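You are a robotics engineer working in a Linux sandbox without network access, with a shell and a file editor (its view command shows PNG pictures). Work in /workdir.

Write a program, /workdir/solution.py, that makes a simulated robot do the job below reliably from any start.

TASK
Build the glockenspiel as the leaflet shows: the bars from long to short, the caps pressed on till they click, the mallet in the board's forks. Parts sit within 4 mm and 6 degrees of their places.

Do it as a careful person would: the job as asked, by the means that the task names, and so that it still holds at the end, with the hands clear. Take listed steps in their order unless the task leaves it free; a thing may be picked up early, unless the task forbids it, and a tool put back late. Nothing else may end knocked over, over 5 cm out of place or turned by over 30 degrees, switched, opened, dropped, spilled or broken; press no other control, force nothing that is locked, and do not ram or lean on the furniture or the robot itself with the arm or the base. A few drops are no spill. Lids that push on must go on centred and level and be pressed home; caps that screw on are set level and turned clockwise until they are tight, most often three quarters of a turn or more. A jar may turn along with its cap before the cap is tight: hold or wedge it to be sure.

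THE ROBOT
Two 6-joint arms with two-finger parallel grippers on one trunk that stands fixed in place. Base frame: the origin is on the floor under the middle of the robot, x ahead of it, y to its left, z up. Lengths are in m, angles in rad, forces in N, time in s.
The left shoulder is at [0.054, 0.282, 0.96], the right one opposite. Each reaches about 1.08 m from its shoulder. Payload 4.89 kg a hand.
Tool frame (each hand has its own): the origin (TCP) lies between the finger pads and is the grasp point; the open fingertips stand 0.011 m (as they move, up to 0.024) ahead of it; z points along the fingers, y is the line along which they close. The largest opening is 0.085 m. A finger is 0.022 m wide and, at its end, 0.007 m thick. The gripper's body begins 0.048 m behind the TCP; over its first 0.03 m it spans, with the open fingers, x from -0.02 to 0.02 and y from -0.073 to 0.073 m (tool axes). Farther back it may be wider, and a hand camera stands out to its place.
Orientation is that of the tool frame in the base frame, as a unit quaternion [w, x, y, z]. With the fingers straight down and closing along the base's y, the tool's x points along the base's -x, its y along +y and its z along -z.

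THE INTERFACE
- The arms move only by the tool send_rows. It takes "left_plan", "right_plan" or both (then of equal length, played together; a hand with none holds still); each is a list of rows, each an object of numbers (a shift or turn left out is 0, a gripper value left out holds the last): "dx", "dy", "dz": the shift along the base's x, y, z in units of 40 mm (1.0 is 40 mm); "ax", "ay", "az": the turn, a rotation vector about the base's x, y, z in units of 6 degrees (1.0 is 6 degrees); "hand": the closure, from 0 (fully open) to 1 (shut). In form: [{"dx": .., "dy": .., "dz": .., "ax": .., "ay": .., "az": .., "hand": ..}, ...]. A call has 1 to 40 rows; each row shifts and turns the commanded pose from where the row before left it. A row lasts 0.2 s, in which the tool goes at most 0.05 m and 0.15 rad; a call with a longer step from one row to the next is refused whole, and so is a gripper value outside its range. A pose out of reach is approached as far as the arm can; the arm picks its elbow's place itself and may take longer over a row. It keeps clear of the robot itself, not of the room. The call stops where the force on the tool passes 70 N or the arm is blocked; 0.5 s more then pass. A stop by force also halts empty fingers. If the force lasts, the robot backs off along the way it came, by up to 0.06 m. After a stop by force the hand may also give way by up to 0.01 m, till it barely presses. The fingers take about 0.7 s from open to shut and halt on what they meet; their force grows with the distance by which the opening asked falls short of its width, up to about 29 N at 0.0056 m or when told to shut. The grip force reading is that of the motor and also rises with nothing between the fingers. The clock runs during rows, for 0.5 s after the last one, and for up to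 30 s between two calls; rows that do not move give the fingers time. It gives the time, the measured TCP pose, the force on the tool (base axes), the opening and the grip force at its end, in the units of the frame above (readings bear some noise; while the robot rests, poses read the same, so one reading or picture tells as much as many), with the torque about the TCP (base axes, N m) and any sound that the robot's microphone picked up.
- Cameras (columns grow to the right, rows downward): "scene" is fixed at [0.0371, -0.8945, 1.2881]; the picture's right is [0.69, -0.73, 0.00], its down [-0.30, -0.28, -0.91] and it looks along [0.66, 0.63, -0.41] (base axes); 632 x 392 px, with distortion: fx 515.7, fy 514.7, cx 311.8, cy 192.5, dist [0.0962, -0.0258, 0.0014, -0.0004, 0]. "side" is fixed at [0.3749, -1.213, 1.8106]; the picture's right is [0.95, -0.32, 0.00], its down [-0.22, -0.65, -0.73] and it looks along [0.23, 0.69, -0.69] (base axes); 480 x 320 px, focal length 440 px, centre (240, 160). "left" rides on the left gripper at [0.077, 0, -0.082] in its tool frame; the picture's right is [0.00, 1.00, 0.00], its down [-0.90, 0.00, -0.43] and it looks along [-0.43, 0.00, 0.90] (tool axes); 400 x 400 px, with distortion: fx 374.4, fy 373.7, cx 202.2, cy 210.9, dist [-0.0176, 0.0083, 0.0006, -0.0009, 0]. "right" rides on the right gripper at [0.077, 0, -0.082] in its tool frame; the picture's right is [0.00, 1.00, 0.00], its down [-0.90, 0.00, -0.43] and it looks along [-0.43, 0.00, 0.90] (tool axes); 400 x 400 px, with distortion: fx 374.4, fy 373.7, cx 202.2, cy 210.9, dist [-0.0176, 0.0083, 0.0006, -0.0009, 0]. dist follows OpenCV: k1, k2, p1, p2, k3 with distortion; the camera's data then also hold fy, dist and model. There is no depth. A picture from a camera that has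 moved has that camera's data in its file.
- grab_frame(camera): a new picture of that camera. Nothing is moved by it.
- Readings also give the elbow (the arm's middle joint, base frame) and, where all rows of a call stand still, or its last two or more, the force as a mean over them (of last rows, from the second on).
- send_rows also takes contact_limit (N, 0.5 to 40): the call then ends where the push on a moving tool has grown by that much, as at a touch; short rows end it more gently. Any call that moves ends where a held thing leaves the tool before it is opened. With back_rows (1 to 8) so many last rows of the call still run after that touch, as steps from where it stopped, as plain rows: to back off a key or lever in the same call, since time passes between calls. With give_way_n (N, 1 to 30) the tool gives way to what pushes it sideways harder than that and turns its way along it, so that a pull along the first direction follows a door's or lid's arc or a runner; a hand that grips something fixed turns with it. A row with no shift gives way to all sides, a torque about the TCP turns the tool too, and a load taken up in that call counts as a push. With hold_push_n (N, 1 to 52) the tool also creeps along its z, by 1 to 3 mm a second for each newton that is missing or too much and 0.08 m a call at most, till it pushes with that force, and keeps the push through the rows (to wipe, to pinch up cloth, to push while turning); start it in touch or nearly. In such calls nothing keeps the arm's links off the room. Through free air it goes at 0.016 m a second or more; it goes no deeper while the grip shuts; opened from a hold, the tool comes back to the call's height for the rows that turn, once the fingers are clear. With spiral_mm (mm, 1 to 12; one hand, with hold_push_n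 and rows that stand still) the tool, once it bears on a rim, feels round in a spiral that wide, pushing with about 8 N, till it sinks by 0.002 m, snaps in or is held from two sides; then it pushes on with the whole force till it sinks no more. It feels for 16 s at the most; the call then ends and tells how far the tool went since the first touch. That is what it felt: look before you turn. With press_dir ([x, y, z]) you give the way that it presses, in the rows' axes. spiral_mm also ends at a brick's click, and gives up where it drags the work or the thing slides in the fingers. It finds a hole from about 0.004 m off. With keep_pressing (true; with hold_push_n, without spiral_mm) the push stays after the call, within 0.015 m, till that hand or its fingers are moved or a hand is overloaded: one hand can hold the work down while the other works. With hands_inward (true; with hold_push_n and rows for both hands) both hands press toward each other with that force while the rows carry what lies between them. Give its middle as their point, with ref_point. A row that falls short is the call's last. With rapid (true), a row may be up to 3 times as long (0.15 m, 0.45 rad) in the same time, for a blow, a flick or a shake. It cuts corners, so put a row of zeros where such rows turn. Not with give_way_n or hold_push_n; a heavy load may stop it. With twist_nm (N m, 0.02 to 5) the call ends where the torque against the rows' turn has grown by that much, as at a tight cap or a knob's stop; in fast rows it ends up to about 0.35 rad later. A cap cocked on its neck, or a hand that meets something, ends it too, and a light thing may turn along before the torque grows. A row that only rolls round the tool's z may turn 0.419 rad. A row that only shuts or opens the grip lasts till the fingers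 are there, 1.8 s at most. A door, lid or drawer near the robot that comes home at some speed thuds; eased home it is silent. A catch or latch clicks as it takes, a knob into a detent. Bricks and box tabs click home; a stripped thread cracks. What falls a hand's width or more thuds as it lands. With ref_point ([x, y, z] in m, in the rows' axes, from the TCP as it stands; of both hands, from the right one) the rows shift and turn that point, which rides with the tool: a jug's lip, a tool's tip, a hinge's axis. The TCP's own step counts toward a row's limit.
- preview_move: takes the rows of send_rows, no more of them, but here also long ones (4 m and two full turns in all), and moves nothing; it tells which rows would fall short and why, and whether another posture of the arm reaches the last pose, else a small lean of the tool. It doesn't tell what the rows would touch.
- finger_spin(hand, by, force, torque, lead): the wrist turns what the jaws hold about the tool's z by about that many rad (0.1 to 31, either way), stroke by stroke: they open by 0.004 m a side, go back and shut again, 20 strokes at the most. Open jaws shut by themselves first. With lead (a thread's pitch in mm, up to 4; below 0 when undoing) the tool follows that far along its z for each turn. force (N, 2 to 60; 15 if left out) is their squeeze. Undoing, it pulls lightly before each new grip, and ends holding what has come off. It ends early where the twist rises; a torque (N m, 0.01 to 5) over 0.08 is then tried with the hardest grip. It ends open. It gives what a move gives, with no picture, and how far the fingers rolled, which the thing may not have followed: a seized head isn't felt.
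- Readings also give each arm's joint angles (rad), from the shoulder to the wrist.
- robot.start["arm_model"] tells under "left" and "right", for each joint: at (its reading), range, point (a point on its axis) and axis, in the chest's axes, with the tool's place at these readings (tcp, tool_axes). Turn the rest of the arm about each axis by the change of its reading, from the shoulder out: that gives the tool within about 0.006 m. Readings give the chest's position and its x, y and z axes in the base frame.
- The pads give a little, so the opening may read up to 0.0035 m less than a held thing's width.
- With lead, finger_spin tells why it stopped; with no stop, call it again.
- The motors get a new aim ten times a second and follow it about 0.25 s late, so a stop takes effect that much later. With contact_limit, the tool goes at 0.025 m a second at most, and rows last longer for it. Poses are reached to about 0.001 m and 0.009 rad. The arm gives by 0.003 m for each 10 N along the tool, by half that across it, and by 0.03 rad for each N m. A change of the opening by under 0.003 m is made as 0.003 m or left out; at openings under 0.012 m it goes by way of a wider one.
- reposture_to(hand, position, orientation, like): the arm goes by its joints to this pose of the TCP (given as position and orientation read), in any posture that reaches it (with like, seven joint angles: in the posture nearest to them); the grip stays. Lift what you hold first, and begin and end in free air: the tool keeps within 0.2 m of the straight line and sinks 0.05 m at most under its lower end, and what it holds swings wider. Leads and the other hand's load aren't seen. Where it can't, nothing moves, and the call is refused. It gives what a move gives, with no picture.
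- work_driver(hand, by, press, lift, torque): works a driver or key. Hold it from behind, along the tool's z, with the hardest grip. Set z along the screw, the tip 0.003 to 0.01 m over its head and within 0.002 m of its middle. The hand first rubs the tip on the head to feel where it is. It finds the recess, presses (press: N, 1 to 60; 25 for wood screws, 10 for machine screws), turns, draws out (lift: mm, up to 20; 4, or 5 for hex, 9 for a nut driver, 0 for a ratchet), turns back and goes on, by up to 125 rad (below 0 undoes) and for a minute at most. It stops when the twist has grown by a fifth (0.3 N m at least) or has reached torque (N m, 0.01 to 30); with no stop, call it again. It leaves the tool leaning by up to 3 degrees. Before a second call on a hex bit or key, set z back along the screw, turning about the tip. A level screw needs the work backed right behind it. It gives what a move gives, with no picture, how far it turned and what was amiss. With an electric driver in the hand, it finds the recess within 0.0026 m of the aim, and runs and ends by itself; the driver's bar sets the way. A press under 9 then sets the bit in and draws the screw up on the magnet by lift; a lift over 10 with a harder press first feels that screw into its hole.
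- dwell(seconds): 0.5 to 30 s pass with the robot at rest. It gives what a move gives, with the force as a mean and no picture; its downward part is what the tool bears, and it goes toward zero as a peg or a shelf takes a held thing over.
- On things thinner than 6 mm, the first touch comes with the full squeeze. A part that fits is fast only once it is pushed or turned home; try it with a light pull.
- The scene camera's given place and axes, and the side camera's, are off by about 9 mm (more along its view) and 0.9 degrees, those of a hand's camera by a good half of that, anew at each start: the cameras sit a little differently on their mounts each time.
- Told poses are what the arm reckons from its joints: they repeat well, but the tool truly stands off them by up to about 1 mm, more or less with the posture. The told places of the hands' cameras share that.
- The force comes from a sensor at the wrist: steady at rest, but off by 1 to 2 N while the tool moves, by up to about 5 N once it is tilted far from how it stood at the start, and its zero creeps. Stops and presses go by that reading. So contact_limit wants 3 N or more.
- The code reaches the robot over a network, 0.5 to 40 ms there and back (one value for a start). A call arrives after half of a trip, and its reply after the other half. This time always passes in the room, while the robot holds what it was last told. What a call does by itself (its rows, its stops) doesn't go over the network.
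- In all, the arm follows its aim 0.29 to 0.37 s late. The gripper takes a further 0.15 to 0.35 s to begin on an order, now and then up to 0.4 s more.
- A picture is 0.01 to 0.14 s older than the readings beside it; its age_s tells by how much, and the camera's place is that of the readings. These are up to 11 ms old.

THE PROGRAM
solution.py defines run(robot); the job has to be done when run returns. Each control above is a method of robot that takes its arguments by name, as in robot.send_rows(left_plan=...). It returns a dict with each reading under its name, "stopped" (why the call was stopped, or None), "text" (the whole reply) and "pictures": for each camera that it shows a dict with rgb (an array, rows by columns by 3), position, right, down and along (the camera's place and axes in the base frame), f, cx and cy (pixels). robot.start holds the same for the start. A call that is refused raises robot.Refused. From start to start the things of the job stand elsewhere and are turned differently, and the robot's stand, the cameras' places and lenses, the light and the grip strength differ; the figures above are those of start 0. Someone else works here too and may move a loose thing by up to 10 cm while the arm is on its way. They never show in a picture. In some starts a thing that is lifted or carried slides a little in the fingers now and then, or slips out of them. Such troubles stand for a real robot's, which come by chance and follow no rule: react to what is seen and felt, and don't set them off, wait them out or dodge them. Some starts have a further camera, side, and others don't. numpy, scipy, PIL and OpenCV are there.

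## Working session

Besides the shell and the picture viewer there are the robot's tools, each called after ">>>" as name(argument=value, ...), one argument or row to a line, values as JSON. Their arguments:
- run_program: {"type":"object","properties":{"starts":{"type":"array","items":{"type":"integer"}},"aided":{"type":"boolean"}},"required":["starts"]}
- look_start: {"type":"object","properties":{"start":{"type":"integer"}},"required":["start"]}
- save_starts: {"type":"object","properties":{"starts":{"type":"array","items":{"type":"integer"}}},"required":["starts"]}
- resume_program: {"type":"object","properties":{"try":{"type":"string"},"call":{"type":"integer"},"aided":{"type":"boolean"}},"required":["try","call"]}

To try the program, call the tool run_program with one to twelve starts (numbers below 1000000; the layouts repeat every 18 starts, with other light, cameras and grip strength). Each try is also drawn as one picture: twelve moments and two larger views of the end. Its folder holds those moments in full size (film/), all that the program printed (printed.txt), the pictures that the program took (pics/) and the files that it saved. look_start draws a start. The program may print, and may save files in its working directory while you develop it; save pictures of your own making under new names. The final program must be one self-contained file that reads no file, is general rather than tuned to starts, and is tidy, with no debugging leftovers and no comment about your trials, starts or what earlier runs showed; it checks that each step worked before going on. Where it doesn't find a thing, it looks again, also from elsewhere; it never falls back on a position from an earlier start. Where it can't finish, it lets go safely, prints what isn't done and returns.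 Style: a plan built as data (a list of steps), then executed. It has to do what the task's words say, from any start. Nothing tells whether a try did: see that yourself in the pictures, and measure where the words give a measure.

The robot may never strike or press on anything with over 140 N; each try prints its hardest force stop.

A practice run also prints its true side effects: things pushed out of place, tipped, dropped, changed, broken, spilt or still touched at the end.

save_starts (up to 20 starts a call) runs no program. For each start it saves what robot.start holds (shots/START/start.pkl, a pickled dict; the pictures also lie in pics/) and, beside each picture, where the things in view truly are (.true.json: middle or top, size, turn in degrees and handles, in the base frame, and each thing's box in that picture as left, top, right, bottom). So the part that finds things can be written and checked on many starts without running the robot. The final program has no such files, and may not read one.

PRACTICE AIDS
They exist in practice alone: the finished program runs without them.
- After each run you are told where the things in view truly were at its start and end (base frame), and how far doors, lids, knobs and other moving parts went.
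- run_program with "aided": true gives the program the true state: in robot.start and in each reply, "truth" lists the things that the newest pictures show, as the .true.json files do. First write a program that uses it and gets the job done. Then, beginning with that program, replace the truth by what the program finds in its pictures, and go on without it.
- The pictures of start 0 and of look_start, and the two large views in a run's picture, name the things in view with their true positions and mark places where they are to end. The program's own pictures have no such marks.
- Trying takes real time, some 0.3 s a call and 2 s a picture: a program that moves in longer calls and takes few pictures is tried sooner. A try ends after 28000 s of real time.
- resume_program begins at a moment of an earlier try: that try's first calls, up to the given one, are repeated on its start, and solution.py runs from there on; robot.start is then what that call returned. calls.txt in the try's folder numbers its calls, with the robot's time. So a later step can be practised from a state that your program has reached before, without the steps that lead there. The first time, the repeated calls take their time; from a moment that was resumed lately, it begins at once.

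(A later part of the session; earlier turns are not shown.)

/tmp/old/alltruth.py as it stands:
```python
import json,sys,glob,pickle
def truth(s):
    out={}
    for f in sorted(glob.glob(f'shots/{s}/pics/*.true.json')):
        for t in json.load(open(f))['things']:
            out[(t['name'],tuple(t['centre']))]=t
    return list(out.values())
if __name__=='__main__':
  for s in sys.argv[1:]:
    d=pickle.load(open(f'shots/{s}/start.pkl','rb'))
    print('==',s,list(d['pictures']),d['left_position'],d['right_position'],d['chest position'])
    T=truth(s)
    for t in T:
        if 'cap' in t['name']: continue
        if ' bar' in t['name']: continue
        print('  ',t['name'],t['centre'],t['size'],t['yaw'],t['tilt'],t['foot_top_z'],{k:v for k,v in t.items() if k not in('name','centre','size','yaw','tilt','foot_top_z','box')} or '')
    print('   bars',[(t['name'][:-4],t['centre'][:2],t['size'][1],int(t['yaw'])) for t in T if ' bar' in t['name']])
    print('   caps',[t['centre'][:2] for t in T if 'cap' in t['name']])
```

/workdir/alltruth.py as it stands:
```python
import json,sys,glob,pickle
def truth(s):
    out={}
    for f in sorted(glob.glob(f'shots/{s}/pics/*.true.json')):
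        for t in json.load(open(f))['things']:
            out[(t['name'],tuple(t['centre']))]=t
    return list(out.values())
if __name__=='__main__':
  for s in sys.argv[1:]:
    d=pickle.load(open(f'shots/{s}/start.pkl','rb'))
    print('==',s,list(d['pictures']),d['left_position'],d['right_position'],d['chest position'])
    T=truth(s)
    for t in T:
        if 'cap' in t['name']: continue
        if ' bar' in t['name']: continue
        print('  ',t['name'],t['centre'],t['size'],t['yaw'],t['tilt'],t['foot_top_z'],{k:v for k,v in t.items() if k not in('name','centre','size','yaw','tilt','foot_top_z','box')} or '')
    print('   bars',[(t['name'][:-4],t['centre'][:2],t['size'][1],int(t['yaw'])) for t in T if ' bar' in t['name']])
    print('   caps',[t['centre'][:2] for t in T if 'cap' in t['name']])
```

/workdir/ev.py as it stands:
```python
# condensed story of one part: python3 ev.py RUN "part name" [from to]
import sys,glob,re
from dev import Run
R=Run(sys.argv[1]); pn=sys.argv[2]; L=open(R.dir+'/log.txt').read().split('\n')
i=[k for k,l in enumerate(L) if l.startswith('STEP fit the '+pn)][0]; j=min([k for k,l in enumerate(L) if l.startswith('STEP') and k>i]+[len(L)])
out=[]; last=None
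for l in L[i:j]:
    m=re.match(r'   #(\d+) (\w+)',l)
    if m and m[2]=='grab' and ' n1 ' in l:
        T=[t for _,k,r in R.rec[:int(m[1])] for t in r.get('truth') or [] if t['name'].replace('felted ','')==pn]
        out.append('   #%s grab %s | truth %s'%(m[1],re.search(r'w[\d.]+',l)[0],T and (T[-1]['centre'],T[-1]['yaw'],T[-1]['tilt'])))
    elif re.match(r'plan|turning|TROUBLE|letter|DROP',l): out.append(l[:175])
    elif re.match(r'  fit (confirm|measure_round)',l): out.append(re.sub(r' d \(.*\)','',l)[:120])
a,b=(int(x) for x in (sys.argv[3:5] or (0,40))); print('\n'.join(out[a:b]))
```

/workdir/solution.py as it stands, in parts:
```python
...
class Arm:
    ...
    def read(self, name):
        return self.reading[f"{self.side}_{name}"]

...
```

```bash
cd /workdir && ls && wc -l src/*.py && cat build.py
```

```text
__pycache__
alltruth.py
build.py
cam0_left.pkl
cam0_right.pkl
colstat.py
d_after.py
d_drop.py
d_drop2.py
d_drop3.py
d_drop4.py
d_flip.py
d_leaf.py
d_log.py
d_near.py
d_peek.py
d_push.py
d_resume.py
d_settle.py
d_survey.py
d_truth.py
d_wipe.py
dev.py
dig.py
e1.py
e2.py
e3.py
e4.py
edit.py
ev.py
exset.py
lib0.py
lib1.py
log.txt
margins.py
mkresume.py
model_shots.pkl
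mont.py
o1.txt
ov.py
p_right.pkl
pfit.py
pics
reach.py
replay.py
retrack.py
runs
shots
solution.py
src
src_bak_ctx5
src_bak_ctx6
src_bak_ctx7
src_bak_ctx8a
src_bak_ctx9a
start0
t1.py
t10.py
t100.py
t101.py
t102.py
t103.py
t104.py
t105.py
t106.py
t107.py
t108.py
t109.py
t11.py
t110.py
t2.py
t20.py
t21.py
t22.py
t23.py
t24.py
t3.py
t30.py
t31.py
t32.py
t33.py
t34.py
t35.py
t4.py
t40.py
t41.py
t42.py
t43.py
t44.py
t45.py
t46.py
t47.py
t48.py
t49.py
t5.py
t50.py
t51.py
t52.py
t53.py
t54.py
t55.py
t56.py
t57.py
t58.py
t6.py
t60.py
t61.py
t62.py
t63.py
t64.py
t65.py
t66.py
t7.py
t70.py
t71.py
t72.py
t73.py
t74.py
t75.py
t76.py
t8.py
t80.py
t81.py
t82.py
t83.py
t84.py
t85.py
t86.py
t87.py
t88.py
t89.py
t9.py
t90.py
texam.py
theld.py
tmal.py
tmal2.py
tplan.py
trail.py
treg.py
tstat.py
tstick.py
tstock.py
tturn.py
v
   292 src/a_kit.py
   188 src/b_parts.py
   326 src/c_vision.py
   220 src/d_finding.py
   116 src/e_arms.py
   158 src/f_grasps.py
   148 src/f_turning.py
   433 src/g_bench.py
   371 src/h_build.py
  2252 total
import glob,sys
s=''.join(open(f).read() for f in sorted(glob.glob('/workdir/src/*.py')))
for f in sys.argv[1:]: s+='\n\n'+open(f).read()
open('/workdir/solution.py','w').write(s)
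```

```bash
cd /workdir && cat tstock.py && cat d_log.py && cat d_drop4.py && ls tries | tail -30
```

```text
# replay take_stock on recorded views: python3 tstock.py RUN[:k] ...
from retrack import *
from alltruth import truth
import time
def stock_views(R,b,k):
    ds=[d for d in R.fits if d['who']=='track' and len(d['views'])==4 and not any(0 for _ in ())]
    # a take_stock is a track with >=3 views directly after a long series of pictures
    out=[]
    L=open(R.dir+'/log.txt').read().split('\n')
    import re
    for d in R.fits:
        if d['who']!='track': continue
        n=d['n']; m=n; calls=[]
        while m>0:
            name,kw,r=R.rec[m-1]
            if name=='grab_frame': calls.append(m)
            elif any(f['n']==m for f in R.fits): break
            if name=='grab_frame' and m!=n and any(f['n']==m for f in R.fits): calls.pop(); break
            m-=1
        if len(calls)>=9: out.append((n,sorted(calls)))
    return out
def views_of(R,b,calls):
    vs=[]
    for c in calls:
        side=list(R.rec[c-1][2]['pictures'])[0]
        if side=='scene': continue
        vs.append(mkview(R.pic(c),b.arms[side=='right'].camera))
    return vs
if __name__=='__main__':
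  for a in sys.argv[1:]:
    name,k=(a.split(':')+['0'])[:2]; R=Run(name); S=stock_views(R,None,0); n,calls=S[int(k)]
    b=bench_at(R,n); b.busy=b.arms[0]
    if int(k)==0: calls=calls[-12:]
    vs=views_of(R,b,calls)
    for p in b.parts:
        if p.fitted and p.pose is None: p.pose=b.goal(p)
    b.tour=lambda arm,looks,c,vs=vs,b=b: vs if arm is b.arms[0] else []
    t=time.process_time(); b.take_stock(); t=time.process_time()-t
    T=[x for x in truth(int(R.dir.split('start')[-1])%18) if x['name']=='pin cap']
    out=[]
    for c in b.caps:
        if c.fitted: continue
        if c.pose is None: out.append('None'); continue
        e=min(apart(apply(c.pose,CAP_MIDDLE),np.array(x['centre'])) for x in T)*1000
        out.append("%.0f,%.0f"%tuple(c.pose[:2,3]*1000)+("" if tilt_of(c.pose)<.1 and abs(c.pose[2,3]-.72)<.004 else fmt(c.pose)))
    print([fmt(r.pose) for r in b.rails if r.pose is not None and not r.fitted])
    print(a,len(S),n,len(vs),'%.1fs'%t,'missing',[p.name for p in b.parts if p.pose is None and p.kind!='cap'],' '.join(out))
    for t in truth(int(R.dir.split('start')[-1])%18):
        nm=t['name'].replace('felted ',''); p=[p for p in b.parts if p.name==nm]
        if p and p[0].pose is not None and not p[0].fitted and apart(p[0].pose[:3,3],np.array(t['centre']))>0.006: print('   OFF',nm,t['centre'],fmt(p[0].pose))
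# ---- dev recorder
import zlib as _zl, pickle as _pk, time as _tm, traceback as _tb, sys as _sys
_LOG=open('log.txt','w'); _REC=[]; _N=[0]; _VIEWS=[]; _WATCH=set(); _SEEN={}
def _l(*a): print(*a,file=_LOG,flush=True)
def _f(T): return '(%.1f %.1f %.1f|y%.1f t%.1f)'%(*(T[:3,3]*1000),np.degrees(yaw_of(T)),np.degrees(tilt_of(T)))
def _d(d): return '(%.2f %.2f %.2f|%.2f %.2f %.2f)'%(*(d[:3]*1000),*np.degrees(d[3:]))
def _who():
    f=_sys._getframe(2)
    while f.f_code.co_name in('send','move','grip'): f=f.f_back
    return f.f_code.co_name
class _Rec:
    def __init__(s,r): s._r=r; s.start=r.start; s.Refused=r.Refused
    def __getattr__(s,n):
        def call(**k):
            r=getattr(s._r,n)(**k); _N[0]+=1
            for c,p in (r.get('pictures') or {}).items(): p['call']=_N[0]
            q=dict(r); q['pictures']={c:{a:b for a,b in p.items() if a!='rgb'} for c,p in (r.get('pictures') or {}).items()}
            _REC.append((n,k,q))
            for t in (r.get('truth') or []):
                if any(w in t['name'].replace('felted ','') for w in _WATCH) and _SEEN.get(t['name'])!=(t['centre'],t['tilt']) and (t['name']!='pin cap' or t['tilt']>5):
                    _SEEN[t['name']]=(t['centre'],t['tilt']); _l('   truth #%d'%_N[0],t['name'],t['centre'],'yaw',t['yaw'],'tilt',t['tilt'])
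            if n!='grab_frame' and n!='preview_move':
                h='left' if 'left_plan' in k or k.get('hand')=='left' else 'right'; rows=k.get(h+'_plan',[])
                o={a:b for a,b in k.items() if 'plan' not in a}
                ex={a:b for a,b in r.items() if not a.startswith(("left_","right_","chest")) and "joints allow" not in a and "stopped" not in a and a not in('text','pictures','stopped','time_s','truth')}
                _l('   #%d %s %s n%d'%(_N[0],_who(),h[0],len(rows)),o or '','t%.0f'%r['time_s'],np.round(np.array(r[h+'_position'])*1000,1),'F',r[h+'_contact_force'],'w%.1f'%(r[h+'_width']*1000),(r['stopped'] or '').split('): ')[-1][:30],str(ex or '')[:200],('TEXT '+r['text'][:60]+' .. '+r['text'][-150:]).replace(chr(10),'|') if 'hold_push_n' in k and 'VERB' in globals() else '')
            return r
        return call
def _ser(o): return [(type(x).__name__,{k:(_ser(v) if k=='outline' else _pack(v) if k=='hiders' else v) for k,v in x.__dict__.items()}) for x in o]
def _pack(h): return (np.float32([a for a,b in h]),np.float32([b for a,b in h]))
_solve=solve
def solve(fits,*a,**k):
    _solve(fits,*a,**k); fr=_sys._getframe(1)
    while fr.f_code.co_name in('measure','measure_loose','fit_among_others','<listcomp>','<genexpr>'): fr=fr.f_back
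    who=fr.f_code.co_name; p=fr.f_locals.get('part') or fr.f_locals.get('cap'); f=fits[0]; name=getattr(p,'name','')
    if who not in('candidates','examine') or f.support>0.55: _VIEWS.append(dict(who='track' if who=='measure_built' else who,n=_N[0],name=name,outline=_ser(f.outline),guess=f.guess,pose=f.pose,slack=f.slack,sup=f.support,count=f.count,kids=[(_ser(g.outline),g.pose) for g in fits[1:]],views=[(v.picture.get('call'),v.camera.offset,v.camera.gains,_zl.compress(np.packbits(v.free>0.5).tobytes())) for v in f.views]))
    calls=[v.picture.get('call') for v in f.views]
    if who=='measure_built':
        _l('  track',len(fits),calls,_f(f.pose),'d',_d(f.off),'sup %.2f'%(sum(g.found for g in fits)/max(1,sum(g.visible for g in fits))))
        for q,g in fr.f_locals['fits'].items():
            if q in fr.f_locals['doubted']: _l('  seated',q.name,calls,_d(g.off),'sup %.2f n%d'%(g.support,g.count))
    elif who not in('candidates','examine') or f.support>0.55: _l('  fit',who,name,calls,_f(f.pose),'d',_d(f.off),'sup %.2f n%d'%(f.support,f.count))
    if len(a)>1: _l('  camera',_d(difference(np.eye(4),a[1].offset)),a[1].gains)
    return fits
_pg=plan_grasp
def plan_grasp(part,*a,**k):
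    t=_tm.process_time(); g=_pg(part,*a,**k)
    if g is None: _l('plan',part.name,'NONE',_f(part.pose))
    else:
        T=inverse(g.held); _l('plan',part.name,_f(part.pose),g.arm.side,'lean %.0f cant %.0f'%(np.degrees(np.arcsin(-T[2,0])),np.degrees(np.arcsin(T[2,1]))),'x %.0f open %.0f turns %.0f %.0f'%(T[0,3]*1000,g.opening*1000,np.degrees(g.pick_turn),np.degrees(g.seat_turn)),'%.1fs'%(_tm.process_time()-t))
    return g
_ti=Trouble.__init__
def _tinit(s,*a): _l('TROUBLE #%d'%_N[0],*a); _ti(s,*a)
Trouble.__init__=_tinit
_STATES={}; _co=carry_out
def carry_out(step,builder):
    b=builder.bench
    _STATES[step.words]=dict(n=_N[0],parts=[(p.pose,p.fitted,False,p.rack_pose,p.handled) for p in [b.board]+b.parts],arms=[(a.camera.offset,a.camera.gains,a.table,a.base,a.mount) for a in b.arms],leaflet=b.leaflet,stands=list(b.stands),busy=b.arms.index(b.busy) if b.busy else None)
    _l('STEP',step.words,'after #%d'%_N[0]); return _co(step,builder)
_run=run
def run(robot):
    t=_tm.time()
    w=_Rec(robot)
    try: _run(w)
    except BaseException: _l(_tb.format_exc()); print(_tb.format_exc()[-400:])
    finally:
        st=dict(w.start)
        _pk.dump((st,_REC),open('rec.pkl','wb')); _pk.dump(_VIEWS,open('fits.pkl','wb')); _pk.dump(_STATES,open('states.pkl','wb')); _l('real %.0f cpu %.0f'%(_tm.time()-t,_tm.process_time()))

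_pt=plan_turning
def plan_turning(part,*a,**k):
    t=_tm.process_time(); g=_pt(part,*a,**k)
    if g is None: _l('turning NONE',part.name,_f(part.pose),len(a[0]),'%.1fs'%(_tm.process_time()-t)); return None
    T=part.pose@inverse(g.held)
    _l('turning',part.name,_f(part.pose),np.round(part.pose[:3,2],2),g.arm.side,'pick',_f(T),'drop',_f(g.path[0]),_f(g.path[-1]),'->',_f(g.path[0]@g.held),'%.1fs'%(_tm.process_time()-t)); return g
_sl=shows_letter
def shows_letter(*a):
    r=_sl(*a); _l('letter #%d'%_N[0],r); return r
_he=hole_end
def hole_end(p,v):
    q=_he(p,v); _l('hole_end',_f(q),np.round(q[:3,2],2)); return q

_ex=Bench.examine; _ma=match; _SC=[]
def match(*a):
    r=_ma(*a); _SC.append(r[0]); return r
def _examine(b,cap):
    _SC.clear(); p=cap.pose; r=_ex(b,cap); _l('examined #%d'%_N[0],_f(p),'%.2f'%max(_SC+[0]),r); return r
Bench.examine=_examine
_wo=way_out
def way_out(m,r):
    s=_wo(m,r); _l('way_out',np.round(m*1000),np.round(s*1000)); return s
# parts are let go on purpose, while moving, somewhere on their way
_DONE={}; _RNG=[]; _ODDS=dict(rail=0.9,bar=0.4,cap=0.3,mallet=0.9)
_al=Builder.align
def _align(s):
    g=s.grasp; b=s.bench; arm=g.arm
    if not _RNG: _RNG.append(np.random.default_rng(int(abs(b.board.pose[0,3]*1e7))))
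    rng=_RNG[0]; n=_DONE.get(g.part.name,0); _DONE[g.part.name]=n+1
    if n or rng.random()>_ODDS[g.part.kind]: return _al(s)
    start=b.aloft(arm.tool,g.load); arm.move(start,pace=0.5)
    goal=b.aloft(s.seat(50*MM)@inverse(g.held),g.load); rows=rows_between(arm.tool,goal,CARRYING_PACE)
    k=int(np.clip(round(len(rows)*rng.uniform(-0.1,0.9)),0,len(rows)-1))
    rows=[dict(r) for r in rows[:k+4]]; rows[k]['hand']=1-(g.width+0.005)/FULL_OPENING
    arm.send(rows); _l('DROP #%d'%_N[0],g.part.name,_f(g.pose))
    arm.grip(0.0); raise Trouble('(let go)')
Builder.align=_alignls: cannot access 'tries': No such file or directory
```

```bash
cd /workdir && ls runs | tail -30 && sed -i 's/measure_round/look_round/' ev.py && timeout 500 python3 tstock.py 042_start158 042_start160 042_start163 042_start166 2>&1 | tail -30
```

```text
042_start163
042_start164
042_start165
042_start166
042_start167
042_start168
043_start200
043_start201
043_start202
043_start203
043_start204
043_start205
043_start206
043_start207
044_start202
044_start203
044_start207
044_start208
044_start209
044_start212
044_start214
044_start225
045_start202
045_start207
045_start209
045_start210
045_start211
045_start213
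045_start214
045_start225
['(841.4 -247.8 719.9 | yaw -0.02 tilt 0.00)', '(902.0 -294.7 719.6 | yaw 3.09 tilt 0.03)']
042_start158 12 57 12 23.8s missing [] 747,-464 766,-355 724,-314 901,-380 1007,-446 858,-403 701,-387 1089,-394
['(766.8 -260.2 719.4 | yaw 0.15 tilt 0.03)', '(777.8 -297.2 719.5 | yaw -0.07 tilt 0.04)']
042_start160 24 57 12 34.3s missing [] 632,-205 984,-325 953,-86 802,-426 973,-470 786,-354 689,-394 732,-432
['(738.0 -224.4 718.9 | yaw 177.08 tilt 0.03)', '(845.1 -267.2 718.7 | yaw 2.13 tilt 0.01)']
042_start163 6 58 12 24.0s missing [] 617,-326 659,-310 641,-134 960,-369 821,-364 776,-341 1046,-276 789,-182
['(821.8 -284.0 718.8 | yaw 2.29 tilt 0.05)', '(965.7 -392.7 718.8 | yaw -0.57 tilt 0.02)']
042_start166 12 57 12 31.9s missing [] 668,-334 695,-187 739,-521 948,-333 833,-427 790,-383 960,-507 1042,-446
```

```bash
cd /workdir && cp -r src src_bak_ctx10a && python3 build.py d_log.py d_drop4.py && python3 -c "import ast;ast.parse(open('solution.py').read())"
```

```text
(no output)
```

>>> run_program(
  starts=[207,209,214,215,216,217,218,219],
  aided=true,
)

```text
start 207: the program ran to its end; ended at 1245 s after 661 calls; force stops 0; side effects: none; picture: runs/046_start207/film.png
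truly, at the start (base frame, m): glockenspiel board middle [0.877, -0.016, 0.735], turned -175.0 degrees; red felted rail middle [0.861, -0.215, 0.739], turned -8.0 degrees; green felted rail middle [0.773, -0.334, 0.736], turned 172.0 degrees; red bar middle [0.716, 0.308, 0.734], turned -101.0 degrees; orange bar middle [0.948, 0.232, 0.734], turned -110.0 degrees; yellow bar middle [0.695, 0.2, 0.734], turned -101.0 degrees; green bar middle [0.985, 0.336, 0.734], turned -110.0 degrees; teal bar middle [0.929, 0.181, 0.734], turned -110.0 degrees; blue bar middle [0.727, 0.362, 0.734], turned -101.0 degrees; purple bar middle [0.966, 0.284, 0.734], turned -110.0 degrees; pink bar middle [0.705, 0.254, 0.734], turned -101.0 degrees; mallet middle [0.656, -0.082, 0.741], turned -79.0 degrees; pin cap middle [0.773, -0.453, 0.726], turned -102.0 degrees; pin cap middle [0.802, -0.492, 0.726], turned 155.0 degrees; pin cap middle [0.74, -0.477, 0.726], turned -15.0 degrees; pin cap middle [0.946, -0.416, 0.726], turned 98.0 degrees
truly, at the end (base frame, m): glockenspiel board middle [0.877, -0.016, 0.735], turned -175.0 degrees; red felted rail middle [0.881, -0.071, 0.748], turned 2.0 degrees; green felted rail middle [0.876, 0.003, 0.745], turned -172.0 degrees; red bar middle [0.99, -0.025, 0.753], turned -175.0 degrees; orange bar middle [0.958, -0.026, 0.753], turned 4.0 degrees; yellow bar middle [0.927, -0.03, 0.753], turned -175.0 degrees; green bar middle [0.894, -0.032, 0.753], turned -176.0 degrees; teal bar middle [0.911, 0.122, 0.722], turned -86.0 degrees; blue bar middle [0.727, 0.362, 0.734], turned -101.0 degrees; purple bar middle [0.966, 0.284, 0.734], turned -110.0 degrees; pink bar middle [0.705, 0.254, 0.734], turned -101.0 degrees; mallet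 middle [0.656, -0.082, 0.741], turned -79.0 degrees; pin cap middle [0.773, -0.453, 0.726], turned -102.0 degrees; pin cap middle [0.802, -0.492, 0.726], turned 155.0 degrees; pin cap middle [0.74, -0.477, 0.726], turned -15.0 degrees; pin cap middle [0.946, -0.416, 0.726], turned 98.0 degrees
Trying to fit the red rail: (let go).
Trying to fit the green rail: (let go).
Trying to fit the red bar: (let go).
Trying to fit the orange bar: (let go).
Trying to fit the teal bar: (let go).
Trying to fit the teal bar: no hand gets at the teal bar.
Trying to fit the teal bar: no hand gets at the teal bar.
Trying to fit the teal bar: no hand gets at the teal bar.
Trying to fit the teal bar: no hand gets at the teal bar.
Trying to fit the teal bar: no hand gets at the teal bar.
Trying to fit the teal bar: no hand gets at the teal bar.
Not done: fit the teal bar; fit the blue bar; fit the purple bar; fit the pink bar; fit the red bar's cap; press the red bar's cap home; fit the orange bar's cap; press the orange bar's cap home; fit the yellow bar's cap; press the yellow bar's cap home; fit the green bar's cap; press the green bar's cap home; fit the teal bar's cap; press the teal bar's cap home; fit the blue bar's cap; press the blue bar's cap home; fit the purple bar's cap; press the purple bar's cap home; fit the pink bar's cap; press the pink bar's cap home; fit the mallet; check the instrument

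start 209: the program ran to its end; ended at 1450 s after 882 calls; force stops 0; side effects: none; picture: runs/046_start209/film.png
truly, at the start (base frame, m): glockenspiel board middle [0.813, 0.015, 0.735], turned -86.0 degrees; red felted rail middle [0.84, -0.196, 0.739], turned 175.0 degrees; green felted rail middle [0.764, -0.283, 0.736], turned 176.0 degrees; red bar middle [0.674, 0.335, 0.734], turned -91.0 degrees; orange bar middle [0.879, 0.273, 0.734], turned -91.0 degrees; yellow bar middle [0.671, 0.225, 0.734], turned -91.0 degrees; green bar middle [0.881, 0.383, 0.734], turned -91.0 degrees; teal bar middle [0.878, 0.218, 0.734], turned -91.0 degrees; blue bar middle [0.675, 0.39, 0.734], turned -91.0 degrees; purple bar middle [0.88, 0.328, 0.734], turned -91.0 degrees; pink bar middle [0.672, 0.28, 0.734], turned -91.0 degrees; mallet middle [0.623, 0.078, 0.741], turned -94.0 degrees; pin cap middle [0.697, -0.412, 0.726], turned -131.0 degrees; pin cap middle [0.626, -0.155, 0.726], turned 69.0 degrees; pin cap middle [0.877, -0.385, 0.726], turned -3.0 degrees; pin cap middle [0.633, -0.102, 0.726], turned 26.0 degrees
truly, at the end (base frame, m): glockenspiel board middle [0.814, 0.016, 0.735], turned -86.0 degrees; red felted rail middle [0.87, 0.019, 0.748], turned -90.0 degrees; green felted rail middle [0.794, 0.015, 0.745], turned -83.0 degrees; red bar middle [0.825, 0.13, 0.753], turned -87.0 degrees; orange bar middle [0.827, 0.097, 0.753], turned -87.0 degrees; yellow bar middle [0.829, 0.065, 0.753], turned -87.0 degrees; green bar middle [0.831, 0.033, 0.753], turned -87.0 degrees; teal bar middle [0.833, 0.002, 0.753], turned -87.0 degrees; blue bar middle [0.835, -0.03, 0.753], turned -87.0 degrees; purple bar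 middle [0.837, -0.062, 0.753], turned -87.0 degrees; pink bar middle [0.839, -0.094, 0.753], turned -87.0 degrees; mallet middle [0.72, 0.01, 0.746], turned -87.0 degrees; pin cap middle [0.87, -0.029, 0.763], turned -67.0 degrees; pin cap middle [0.87, 0.099, 0.763], turned 28.0 degrees; pin cap middle [0.87, 0.035, 0.763], turned 110.0 degrees; pin cap middle [0.869, 0.131, 0.763], turned 15.0 degrees
Trying to fit the green rail: (let go).
Trying to fit the yellow bar: (let go).
Trying to fit the yellow bar: the fingers met something on their way to the yellow bar.
Trying to fit the purple bar: (let go).
Trying to fit the green bar's cap: (let go).
Trying to fit the green bar's cap: it slipped out of the fingers.
Trying to fit the purple bar's cap: (let go).
Trying to fit the mallet: (let go).

start 214: the program ran to its end; ended at 2806 s after 957 calls; force stops 0; side effects: none; picture: runs/046_start214/film.png
truly, at the start (base frame, m): glockenspiel board middle [0.777, -0.079, 0.735], turned -91.0 degrees; red felted rail middle [0.766, -0.26, 0.739], turned 0.0 degrees; green felted rail middle [0.777, -0.297, 0.736], turned 0.0 degrees; red bar middle [0.666, 0.275, 0.734], turned -90.0 degrees; orange bar middle [0.869, 0.257, 0.734], turned -117.0 degrees; yellow bar middle [0.665, 0.165, 0.734], turned -90.0 degrees; green bar middle [0.918, 0.355, 0.734], turned -117.0 degrees; teal bar middle [0.844, 0.207, 0.734], turned -117.0 degrees; blue bar middle [0.667, 0.33, 0.734], turned -90.0 degrees; purple bar middle [0.893, 0.306, 0.734], turned -117.0 degrees; pink bar middle [0.666, 0.22, 0.734], turned -90.0 degrees; mallet middle [0.609, -0.029, 0.741], turned -84.0 degrees; pin cap middle [0.786, -0.355, 0.726], turned -26.0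 degrees; pin cap middle [0.983, -0.326, 0.726], turned -72.0 degrees; pin cap middle [0.953, -0.086, 0.726], turned 126.0 degrees; pin cap middle [0.731, -0.433, 0.726], turned 84.0 degrees
truly, at the end (base frame, m): glockenspiel board middle [0.777, -0.079, 0.735], turned -91.0 degrees; red felted rail middle [0.78, -0.273, 0.737], turned 2.0 degrees; green felted rail middle [0.777, -0.298, 0.736], turned 0.0 degrees; red bar middle [0.666, 0.275, 0.734], turned -90.0 degrees; orange bar middle [0.869, 0.257, 0.734], turned -117.0 degrees; yellow bar middle [0.665, 0.165, 0.734], turned -90.0 degrees; green bar middle [0.918, 0.355, 0.734], turned -117.0 degrees; teal bar middle [0.844, 0.207, 0.734], turned -117.0 degrees; blue bar middle [0.667, 0.33, 0.734], turned -90.0 degrees; purple bar middle [0.893, 0.306, 0.734], turned -117.0 degrees; pink bar middle [0.666, 0.22, 0.734], turned -90.0 degrees; mallet middle [0.609, -0.029, 0.741], turned -84.0 degrees; pin cap middle [0.786, -0.355, 0.726], turned -26.0 degrees; pin cap middle [0.983, -0.326, 0.726], turned -72.0 degrees; pin cap middle [0.953, -0.086, 0.726], turned 126.0 degrees; pin cap middle [0.731, -0.433, 0.726], turned 84.0 degrees
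Trying to fit the red rail: (let go).
Trying to fit the red rail: no hand gets at the red rail.
Trying to fit the red rail: the right arm didn't get through (it fell short).
Trying to fit the red rail: the right arm didn't get through (it fell short).
Trying to fit the red rail: the right arm didn't get through (it fell short).
Trying to fit the red rail: the right arm didn't get through (it fell short).
Trying to fit the red rail: the right arm didn't get through (it fell short).
Not done: fit the red rail; fit the green rail; fit the red bar; fit the orange bar; fit the yellow bar; fit the green bar; fit the teal bar; fit the blue bar; fit the purple bar; fit the pink bar; fit the red bar's cap; press the red bar's cap home; fit the orange bar's cap; press the orange bar's cap home; fit the yellow bar's cap; press the yellow bar's cap home; fit the green bar's cap; press the green bar's cap home; fit the teal bar's cap; press the teal bar's cap home; fit the blue bar's cap; press the blue bar's cap home; fit the purple bar's cap; press the purple bar's cap home; fit the pink bar's cap; press the pink bar's cap home; fit the mallet; check the instrument

start 215: the program ran to its end; ended at 763 s after 396 calls; force stops 0; side effects: none; picture: runs/046_start215/film.png
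truly, at the start (base frame, m): glockenspiel board middle [0.66, 0.467, 0.735], turned -38.0 degrees; red felted rail middle [0.826, 0.32, 0.739], turned 47.0 degrees; green felted rail middle [0.831, 0.216, 0.736], turned 39.0 degrees; red bar middle [0.315, 0.622, 0.734], turned -46.0 degrees; orange bar middle [0.498, 0.721, 0.734], turned -51.0 degrees; yellow bar middle [0.391, 0.542, 0.734], turned -46.0 degrees; green bar middle [0.429, 0.807, 0.734], turned -51.0 degrees; teal bar middle [0.532, 0.678, 0.734], turned -51.0 degrees; blue bar middle [0.277, 0.661, 0.734], turned -46.0 degrees; purple bar middle [0.464, 0.764, 0.734], turned -51.0 degrees; pink bar middle [0.353, 0.582, 0.734], turned -46.0 degrees; mallet middle [0.524, 0.318, 0.741], turned -41.0 degrees; pin cap middle [0.718, 0.177, 0.726], turned -164.0 degrees; pin cap middle [0.676, 0.215, 0.726], turned 158.0 degrees; pin cap middle [0.943, 0.163, 0.726], turned -171.0 degrees; pin cap middle [0.83, 0.015, 0.726], turned 132.0 degrees
truly, at the end (base frame, m): glockenspiel board middle [0.66, 0.467, 0.735], turned -38.0 degrees; red felted rail middle [0.695, 0.51, 0.748], turned -41.0 degrees; green felted rail middle [0.649, 0.451, 0.745], turned -34.0 degrees; red bar middle [0.363, 0.616, 0.738], turned -45.0 degrees; orange bar middle [0.498, 0.721, 0.734], turned -51.0 degrees; yellow bar middle [0.391, 0.542, 0.734], turned -46.0 degrees; green bar middle [0.429, 0.807, 0.734], turned -51.0 degrees; teal bar middle [0.532, 0.678, 0.734], turned -51.0 degrees; blue bar middle [0.277, 0.661, 0.734], turned -46.0 degrees; purple bar middle [0.464, 0.764, 0.734], turned -51.0 degrees; pink bar middle [0.353, 0.582, 0.734], turned -46.0 degrees; mallet middle [0.524, 0.318, 0.741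], turned -41.0 degrees; pin cap middle [0.718, 0.177, 0.726], turned -164.0 degrees; pin cap middle [0.676, 0.215, 0.726], turned 158.0 degrees; pin cap middle [0.943, 0.163, 0.726], turned -171.0 degrees; pin cap middle [0.83, 0.015, 0.726], turned 132.0 degrees
Trying to fit the red rail: (let go).
Trying to fit the green rail: (let go).
Trying to fit the red bar: (let go).
Trying to fit the red bar: the left arm didn't get through (it fell short).
Trying to fit the red bar: the left arm didn't get through (it fell short).
Trying to fit the red bar: the left arm didn't get through (it fell short).
Trying to fit the red bar: the left arm didn't get through (it fell short).
Trying to fit the red bar: the left arm didn't get through (it fell short).
Trying to fit the red bar: the left arm didn't get through (it fell short).
Not done: fit the red bar; fit the orange bar; fit the yellow bar; fit the green bar; fit the teal bar; fit the blue bar; fit the purple bar; fit the pink bar; fit the red bar's cap; press the red bar's cap home; fit the orange bar's cap; press the orange bar's cap home; fit the yellow bar's cap; press the yellow bar's cap home; fit the green bar's cap; press the green bar's cap home; fit the teal bar's cap; press the teal bar's cap home; fit the blue bar's cap; press the blue bar's cap home; fit the purple bar's cap; press the purple bar's cap home; fit the pink bar's cap; press the pink bar's cap home; fit the mallet; check the instrument

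start 216: the program ran to its end; ended at 4855 s after 2401 calls; force stops 0; side effects: none; picture: runs/046_start216/film.png
truly, at the start (base frame, m): glockenspiel board middle [0.827, -0.09, 0.735], turned -93.0 degrees; red felted rail middle [0.769, -0.329, 0.739], turned -178.0 degrees; green felted rail middle [0.881, -0.572, 0.736], turned -76.0 degrees; red bar middle [0.717, 0.245, 0.734], turned -98.0 degrees; orange bar middle [0.97, 0.206, 0.734], turned -90.0 degrees; yellow bar middle [0.701, 0.136, 0.734], turned -98.0 degrees; green bar middle [0.97, 0.316, 0.734], turned -90.0 degrees; teal bar middle [0.97, 0.151, 0.734], turned -90.0 degrees; blue bar middle [0.725, 0.299, 0.734], turned -98.0 degrees; purple bar middle [0.97, 0.261, 0.734], turned -90.0 degrees; pink bar middle [0.709, 0.19, 0.734], turned -98.0 degrees; mallet middle [0.662, -0.013, 0.741], turned -96.0 degrees; pin cap middle [0.677, -0.386, 0.726], turned -179.0 degrees; pin cap middle [0.758, -0.42, 0.726], turned -43.0 degrees; pin cap middle [0.813, -0.366, 0.726], turned -170.0 degrees; pin cap middle [0.723, -0.387, 0.726], turned 35.0 degrees
truly, at the end (base frame, m): glockenspiel board middle [0.829, -0.092, 0.735], turned -93.0 degrees; red felted rail middle [0.884, -0.095, 0.748], turned -97.0 degrees; green felted rail middle [0.809, -0.09, 0.745], turned 90.0 degrees; red bar middle [0.854, 0.02, 0.753], turned 87.0 degrees; orange bar middle [0.853, -0.011, 0.753], turned -94.0 degrees; yellow bar middle [0.851, -0.044, 0.753], turned -94.0 degrees; green bar middle [0.849, -0.075, 0.753], turned -94.0 degrees; teal bar middle [0.847, -0.109, 0.753], turned -94.0 degrees; blue bar middle [0.845, -0.139, 0.753], turned -94.0 degrees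; purple bar middle [0.843, -0.171, 0.753], turned -94.0 degrees; pink bar middle [0.841, -0.203, 0.753], turned -93.0 degrees; mallet middle [0.674, -0.056, 0.729], turned -117.0 degrees; pin cap middle [0.879, -0.143, 0.763], turned -122.0 degrees; pin cap middle [0.883, -0.111, 0.763], turned 29.0 degrees; pin cap middle [0.894, -0.015, 0.763], turned -75.0 degrees; pin cap middle [0.89, -0.047, 0.763], turned 91.0 degrees
Trying to fit the red rail: (let go).
Trying to fit the green rail: (let go).
Trying to fit the red bar: (let go).
Trying to fit the orange bar: (let go).
Trying to fit the purple bar: (let go).
Trying to fit the pink bar: (let go).
Trying to fit the red bar's cap: (let go).
Leaving a cap for later: the pink bar's cap is nowhere to be seen.
Trying to fit the orange bar's cap: (let go).
Leaving a cap for later: the fingers didn't shut on the pink bar's cap.
Trying to fit the teal bar's cap: (let go).
Leaving a cap for later: the pink bar's cap is nowhere to be seen.
Trying to fit the pink bar's cap: (let go).
Trying to fit the mallet: (let go).
Trying to fit the mallet: the mallet can't be got to lie right.
Trying to fit the mallet: the mallet can't be got to lie right.
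Trying to fit the mallet: the mallet can't be got to lie right.
Trying to fit the mallet: the mallet can't be got to lie right.
Trying to fit the mallet: the mallet can't be got to lie right.
Trying to fit the mallet: the mallet can't be got to lie right.
Not done: fit the mallet; check the instrument

start 217: the program ran to its end; ended at 1305 s after 770 calls; force stops 0; side effects: none; picture: runs/046_start217/film.png
truly, at the start (base frame, m): glockenspiel board middle [0.801, 0.017, 0.735], turned -85.0 degrees; red felted rail middle [0.739, -0.225, 0.739], turned -3.0 degrees; green felted rail middle [0.845, -0.268, 0.736], turned 2.0 degrees; red bar middle [0.674, 0.379, 0.734], turned -101.0 degrees; orange bar middle [0.844, 0.321, 0.734], turned -118.0 degrees; yellow bar middle [0.654, 0.271, 0.734], turned -101.0 degrees; green bar middle [0.895, 0.418, 0.734], turned -118.0 degrees; teal bar middle [0.819, 0.272, 0.734], turned -118.0 degrees; blue bar middle [0.685, 0.433, 0.734], turned -101.0 degrees; purple bar middle [0.87, 0.369, 0.734], turned -118.0 degrees; pink bar middle [0.664, 0.325, 0.734], turned -101.0 degrees; mallet middle [0.623, 0.0, 0.741], turned -86.0 degrees; pin cap middle [0.79, -0.182, 0.726], turned 96.0 degrees; pin cap middle [0.777, -0.342, 0.726], turned -106.0 degrees; pin cap middle [0.96, -0.37, 0.726], turned 145.0 degrees; pin cap middle [0.821, -0.364, 0.726], turned 6.0 degrees
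truly, at the end (base frame, m): glockenspiel board middle [0.802, 0.017, 0.735], turned -85.0 degrees; red felted rail middle [0.858, 0.022, 0.748], turned 91.0 degrees; green felted rail middle [0.782, 0.016, 0.745], turned 98.0 degrees; red bar middle [0.812, 0.13, 0.753], turned -85.0 degrees; orange bar middle [0.814, 0.098, 0.753], turned -86.0 degrees; yellow bar middle [0.817, 0.067, 0.753], turned -86.0 degrees; green bar middle [0.819, 0.036, 0.753], turned -86.0 degrees; teal bar middle [0.822, 0.003, 0.753], turned -86.0 degrees; blue bar middle [0.824, -0.029, 0.753], turned -86.0 degrees; purple bar middle [0.827, -0.062, 0.753], turned -85.0 degrees; pink bar middle [0.829, -0.093, 0.753], turned -85.0 degrees; mallet middle [0.708, 0.01, 0.746], turned -85.0 degrees; pin cap middle [0.855, 0.134, 0.763], turned 130.0 degrees; pin cap middle [0.857, 0.038, 0.763], turned -56.0 degrees; pin cap middle [0.86, -0.059, 0.763], turned -166.0 degrees; pin cap middle [0.858, 0.006, 0.763], turned -19.0 degrees
Trying to fit the red rail: (let go).
Trying to fit the green rail: (let go).
Trying to fit the yellow bar: (let go).
Trying to fit the purple bar: (let go).
Trying to fit the teal bar's cap: (let go).
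Trying to fit the mallet: (let go).

start 218: the program ran to its end; ended at 1094 s after 660 calls; force stops 0; side effects: none; picture: runs/046_start218/film.png
truly, at the start (base frame, m): glockenspiel board middle [0.83, -0.084, 0.735], turned -89.0 degrees; red felted rail middle [0.614, -0.215, 0.739], turned -90.0 degrees; green felted rail middle [0.898, -0.358, 0.736], turned -173.0 degrees; red bar middle [0.712, 0.246, 0.734], turned -85.0 degrees; orange bar middle [0.913, 0.195, 0.734], turned -98.0 degrees; yellow bar middle [0.721, 0.136, 0.734], turned -85.0 degrees; green bar middle [0.928, 0.304, 0.734], turned -98.0 degrees; teal bar middle [0.905, 0.14, 0.734], turned -98.0 degrees; blue bar middle [0.708, 0.301, 0.734], turned -85.0 degrees; purple bar middle [0.92, 0.249, 0.734], turned -98.0 degrees; pink bar middle [0.716, 0.191, 0.734], turned -85.0 degrees; mallet middle [0.666, -0.065, 0.741], turned -89.0 degrees; pin cap middle [0.889, -0.482, 0.726], turned 106.0 degrees; pin cap middle [0.768, -0.456, 0.726], turned -71.0 degrees; pin cap middle [0.726, -0.472, 0.726], turned 75.0 degrees; pin cap middle [0.82, -0.27, 0.726], turned 24.0 degrees
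truly, at the end (base frame, m): glockenspiel board middle [0.831, -0.083, 0.735], turned -88.0 degrees; red felted rail middle [0.887, -0.081, 0.748], turned 89.0 degrees; green felted rail middle [0.811, -0.083, 0.745], turned -85.0 degrees; red bar middle [0.845, 0.031, 0.753], turned -88.0 degrees; orange bar middle [0.847, -0.001, 0.753], turned -88.0 degrees; yellow bar middle [0.848, -0.033, 0.753], turned -88.0 degrees; green bar middle [0.849, -0.065, 0.753], turned -88.0 degrees; teal bar middle [0.85, -0.097, 0.753], turned -88.0 degrees; blue bar middle [0.851, -0.13, 0.753], turned -88.0 degrees; purple bar middle [0.853, -0.162, 0.753], turned -88.0 degrees; pink bar middle [0.854, -0.194, 0.753], turned -88.0 degrees; mallet middle [0.736, -0.087, 0.746], turned -88.0 degrees; pin cap middle [0.886, -0.129, 0.763], turned 168.0 degrees; pin cap middle [0.887, -0.097, 0.763], turned -9.0 degrees; pin cap middle [0.886, -0.161, 0.763], turned 137.0 degrees; pin cap middle [0.889, -0.001, 0.763], turned 41.0 degrees
Trying to fit the red rail: (let go).
Trying to fit the teal bar: (let go).
Trying to fit the pink bar: (let go).
Trying to fit the mallet: (let go).

start 219: the program ran to its end; ended at 1804 s after 995 calls; force stops 0; side effects: none; picture: runs/046_start219/film.png
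truly, at the start (base frame, m): glockenspiel board middle [0.876, 0.009, 0.735], turned -96.0 degrees; red felted rail middle [0.829, -0.195, 0.739], turned -2.0 degrees; green felted rail middle [0.829, -0.28, 0.736], turned -3.0 degrees; red bar middle [0.722, 0.372, 0.734], turned -91.0 degrees; orange bar middle [0.936, 0.301, 0.734], turned -82.0 degrees; yellow bar middle [0.721, 0.262, 0.734], turned -91.0 degrees; green bar middle [0.92, 0.409, 0.734], turned -82.0 degrees; teal bar middle [0.944, 0.246, 0.734], turned -82.0 degrees; blue bar middle [0.723, 0.427, 0.734], turned -91.0 degrees; purple bar middle [0.928, 0.355, 0.734], turned -82.0 degrees; pink bar middle [0.722, 0.317, 0.734], turned -91.0 degrees; mallet middle [0.641, -0.063, 0.741], turned -92.0 degrees; pin cap middle [0.826, -0.364, 0.726], turned -106.0 degrees; pin cap middle [0.68, -0.343, 0.726], turned -58.0 degrees; pin cap middle [0.632, -0.232, 0.726], turned 86.0 degrees; pin cap middle [0.717, -0.36, 0.726], turned 79.0 degrees
truly, at the end (base frame, m): glockenspiel board middle [0.879, 0.01, 0.735], turned -95.0 degrees; red felted rail middle [0.935, 0.006, 0.748], turned 82.0 degrees; green felted rail middle [0.859, 0.013, 0.745], turned -92.0 degrees; red bar middle [0.907, 0.122, 0.753], turned -96.0 degrees; orange bar middle [0.905, 0.089, 0.753], turned -95.0 degrees; yellow bar middle [0.902, 0.058, 0.753], turned -95.0 degrees; green bar middle [0.899, 0.026, 0.753], turned -95.0 degrees; teal bar middle [0.896, -0.006, 0.753], turned -95.0 degrees; blue bar middle [0.893, -0.038, 0.753], turned -94.0 degrees; purple bar middle [0.89, -0.07, 0.753], turned -96.0 degrees; pink bar middle [0.887, -0.102, 0.753], turned -95.0 degrees; mallet middle [0.785, 0.019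, 0.746], turned -96.0 degrees; pin cap middle [0.937, 0.022, 0.763], turned -65.0 degrees; pin cap middle [0.923, -0.073, 0.763], turned -3.0 degrees; pin cap middle [0.942, 0.054, 0.763], turned 82.0 degrees; pin cap middle [0.928, -0.042, 0.763], turned 167.0 degrees
Trying to fit the red rail: (let go).
Trying to fit the green rail: (let go).
Trying to fit the green rail: the fingers met something on their way to the green rail.
Trying to fit the red bar: (let go).
Trying to fit the orange bar: (let go).
Trying to fit the yellow bar: (let go).
Trying to fit the blue bar: (let go).
Trying to fit the pink bar: (let go).
Trying to fit the red bar's cap: (let go).
Trying to fit the blue bar's cap: (let go).
```

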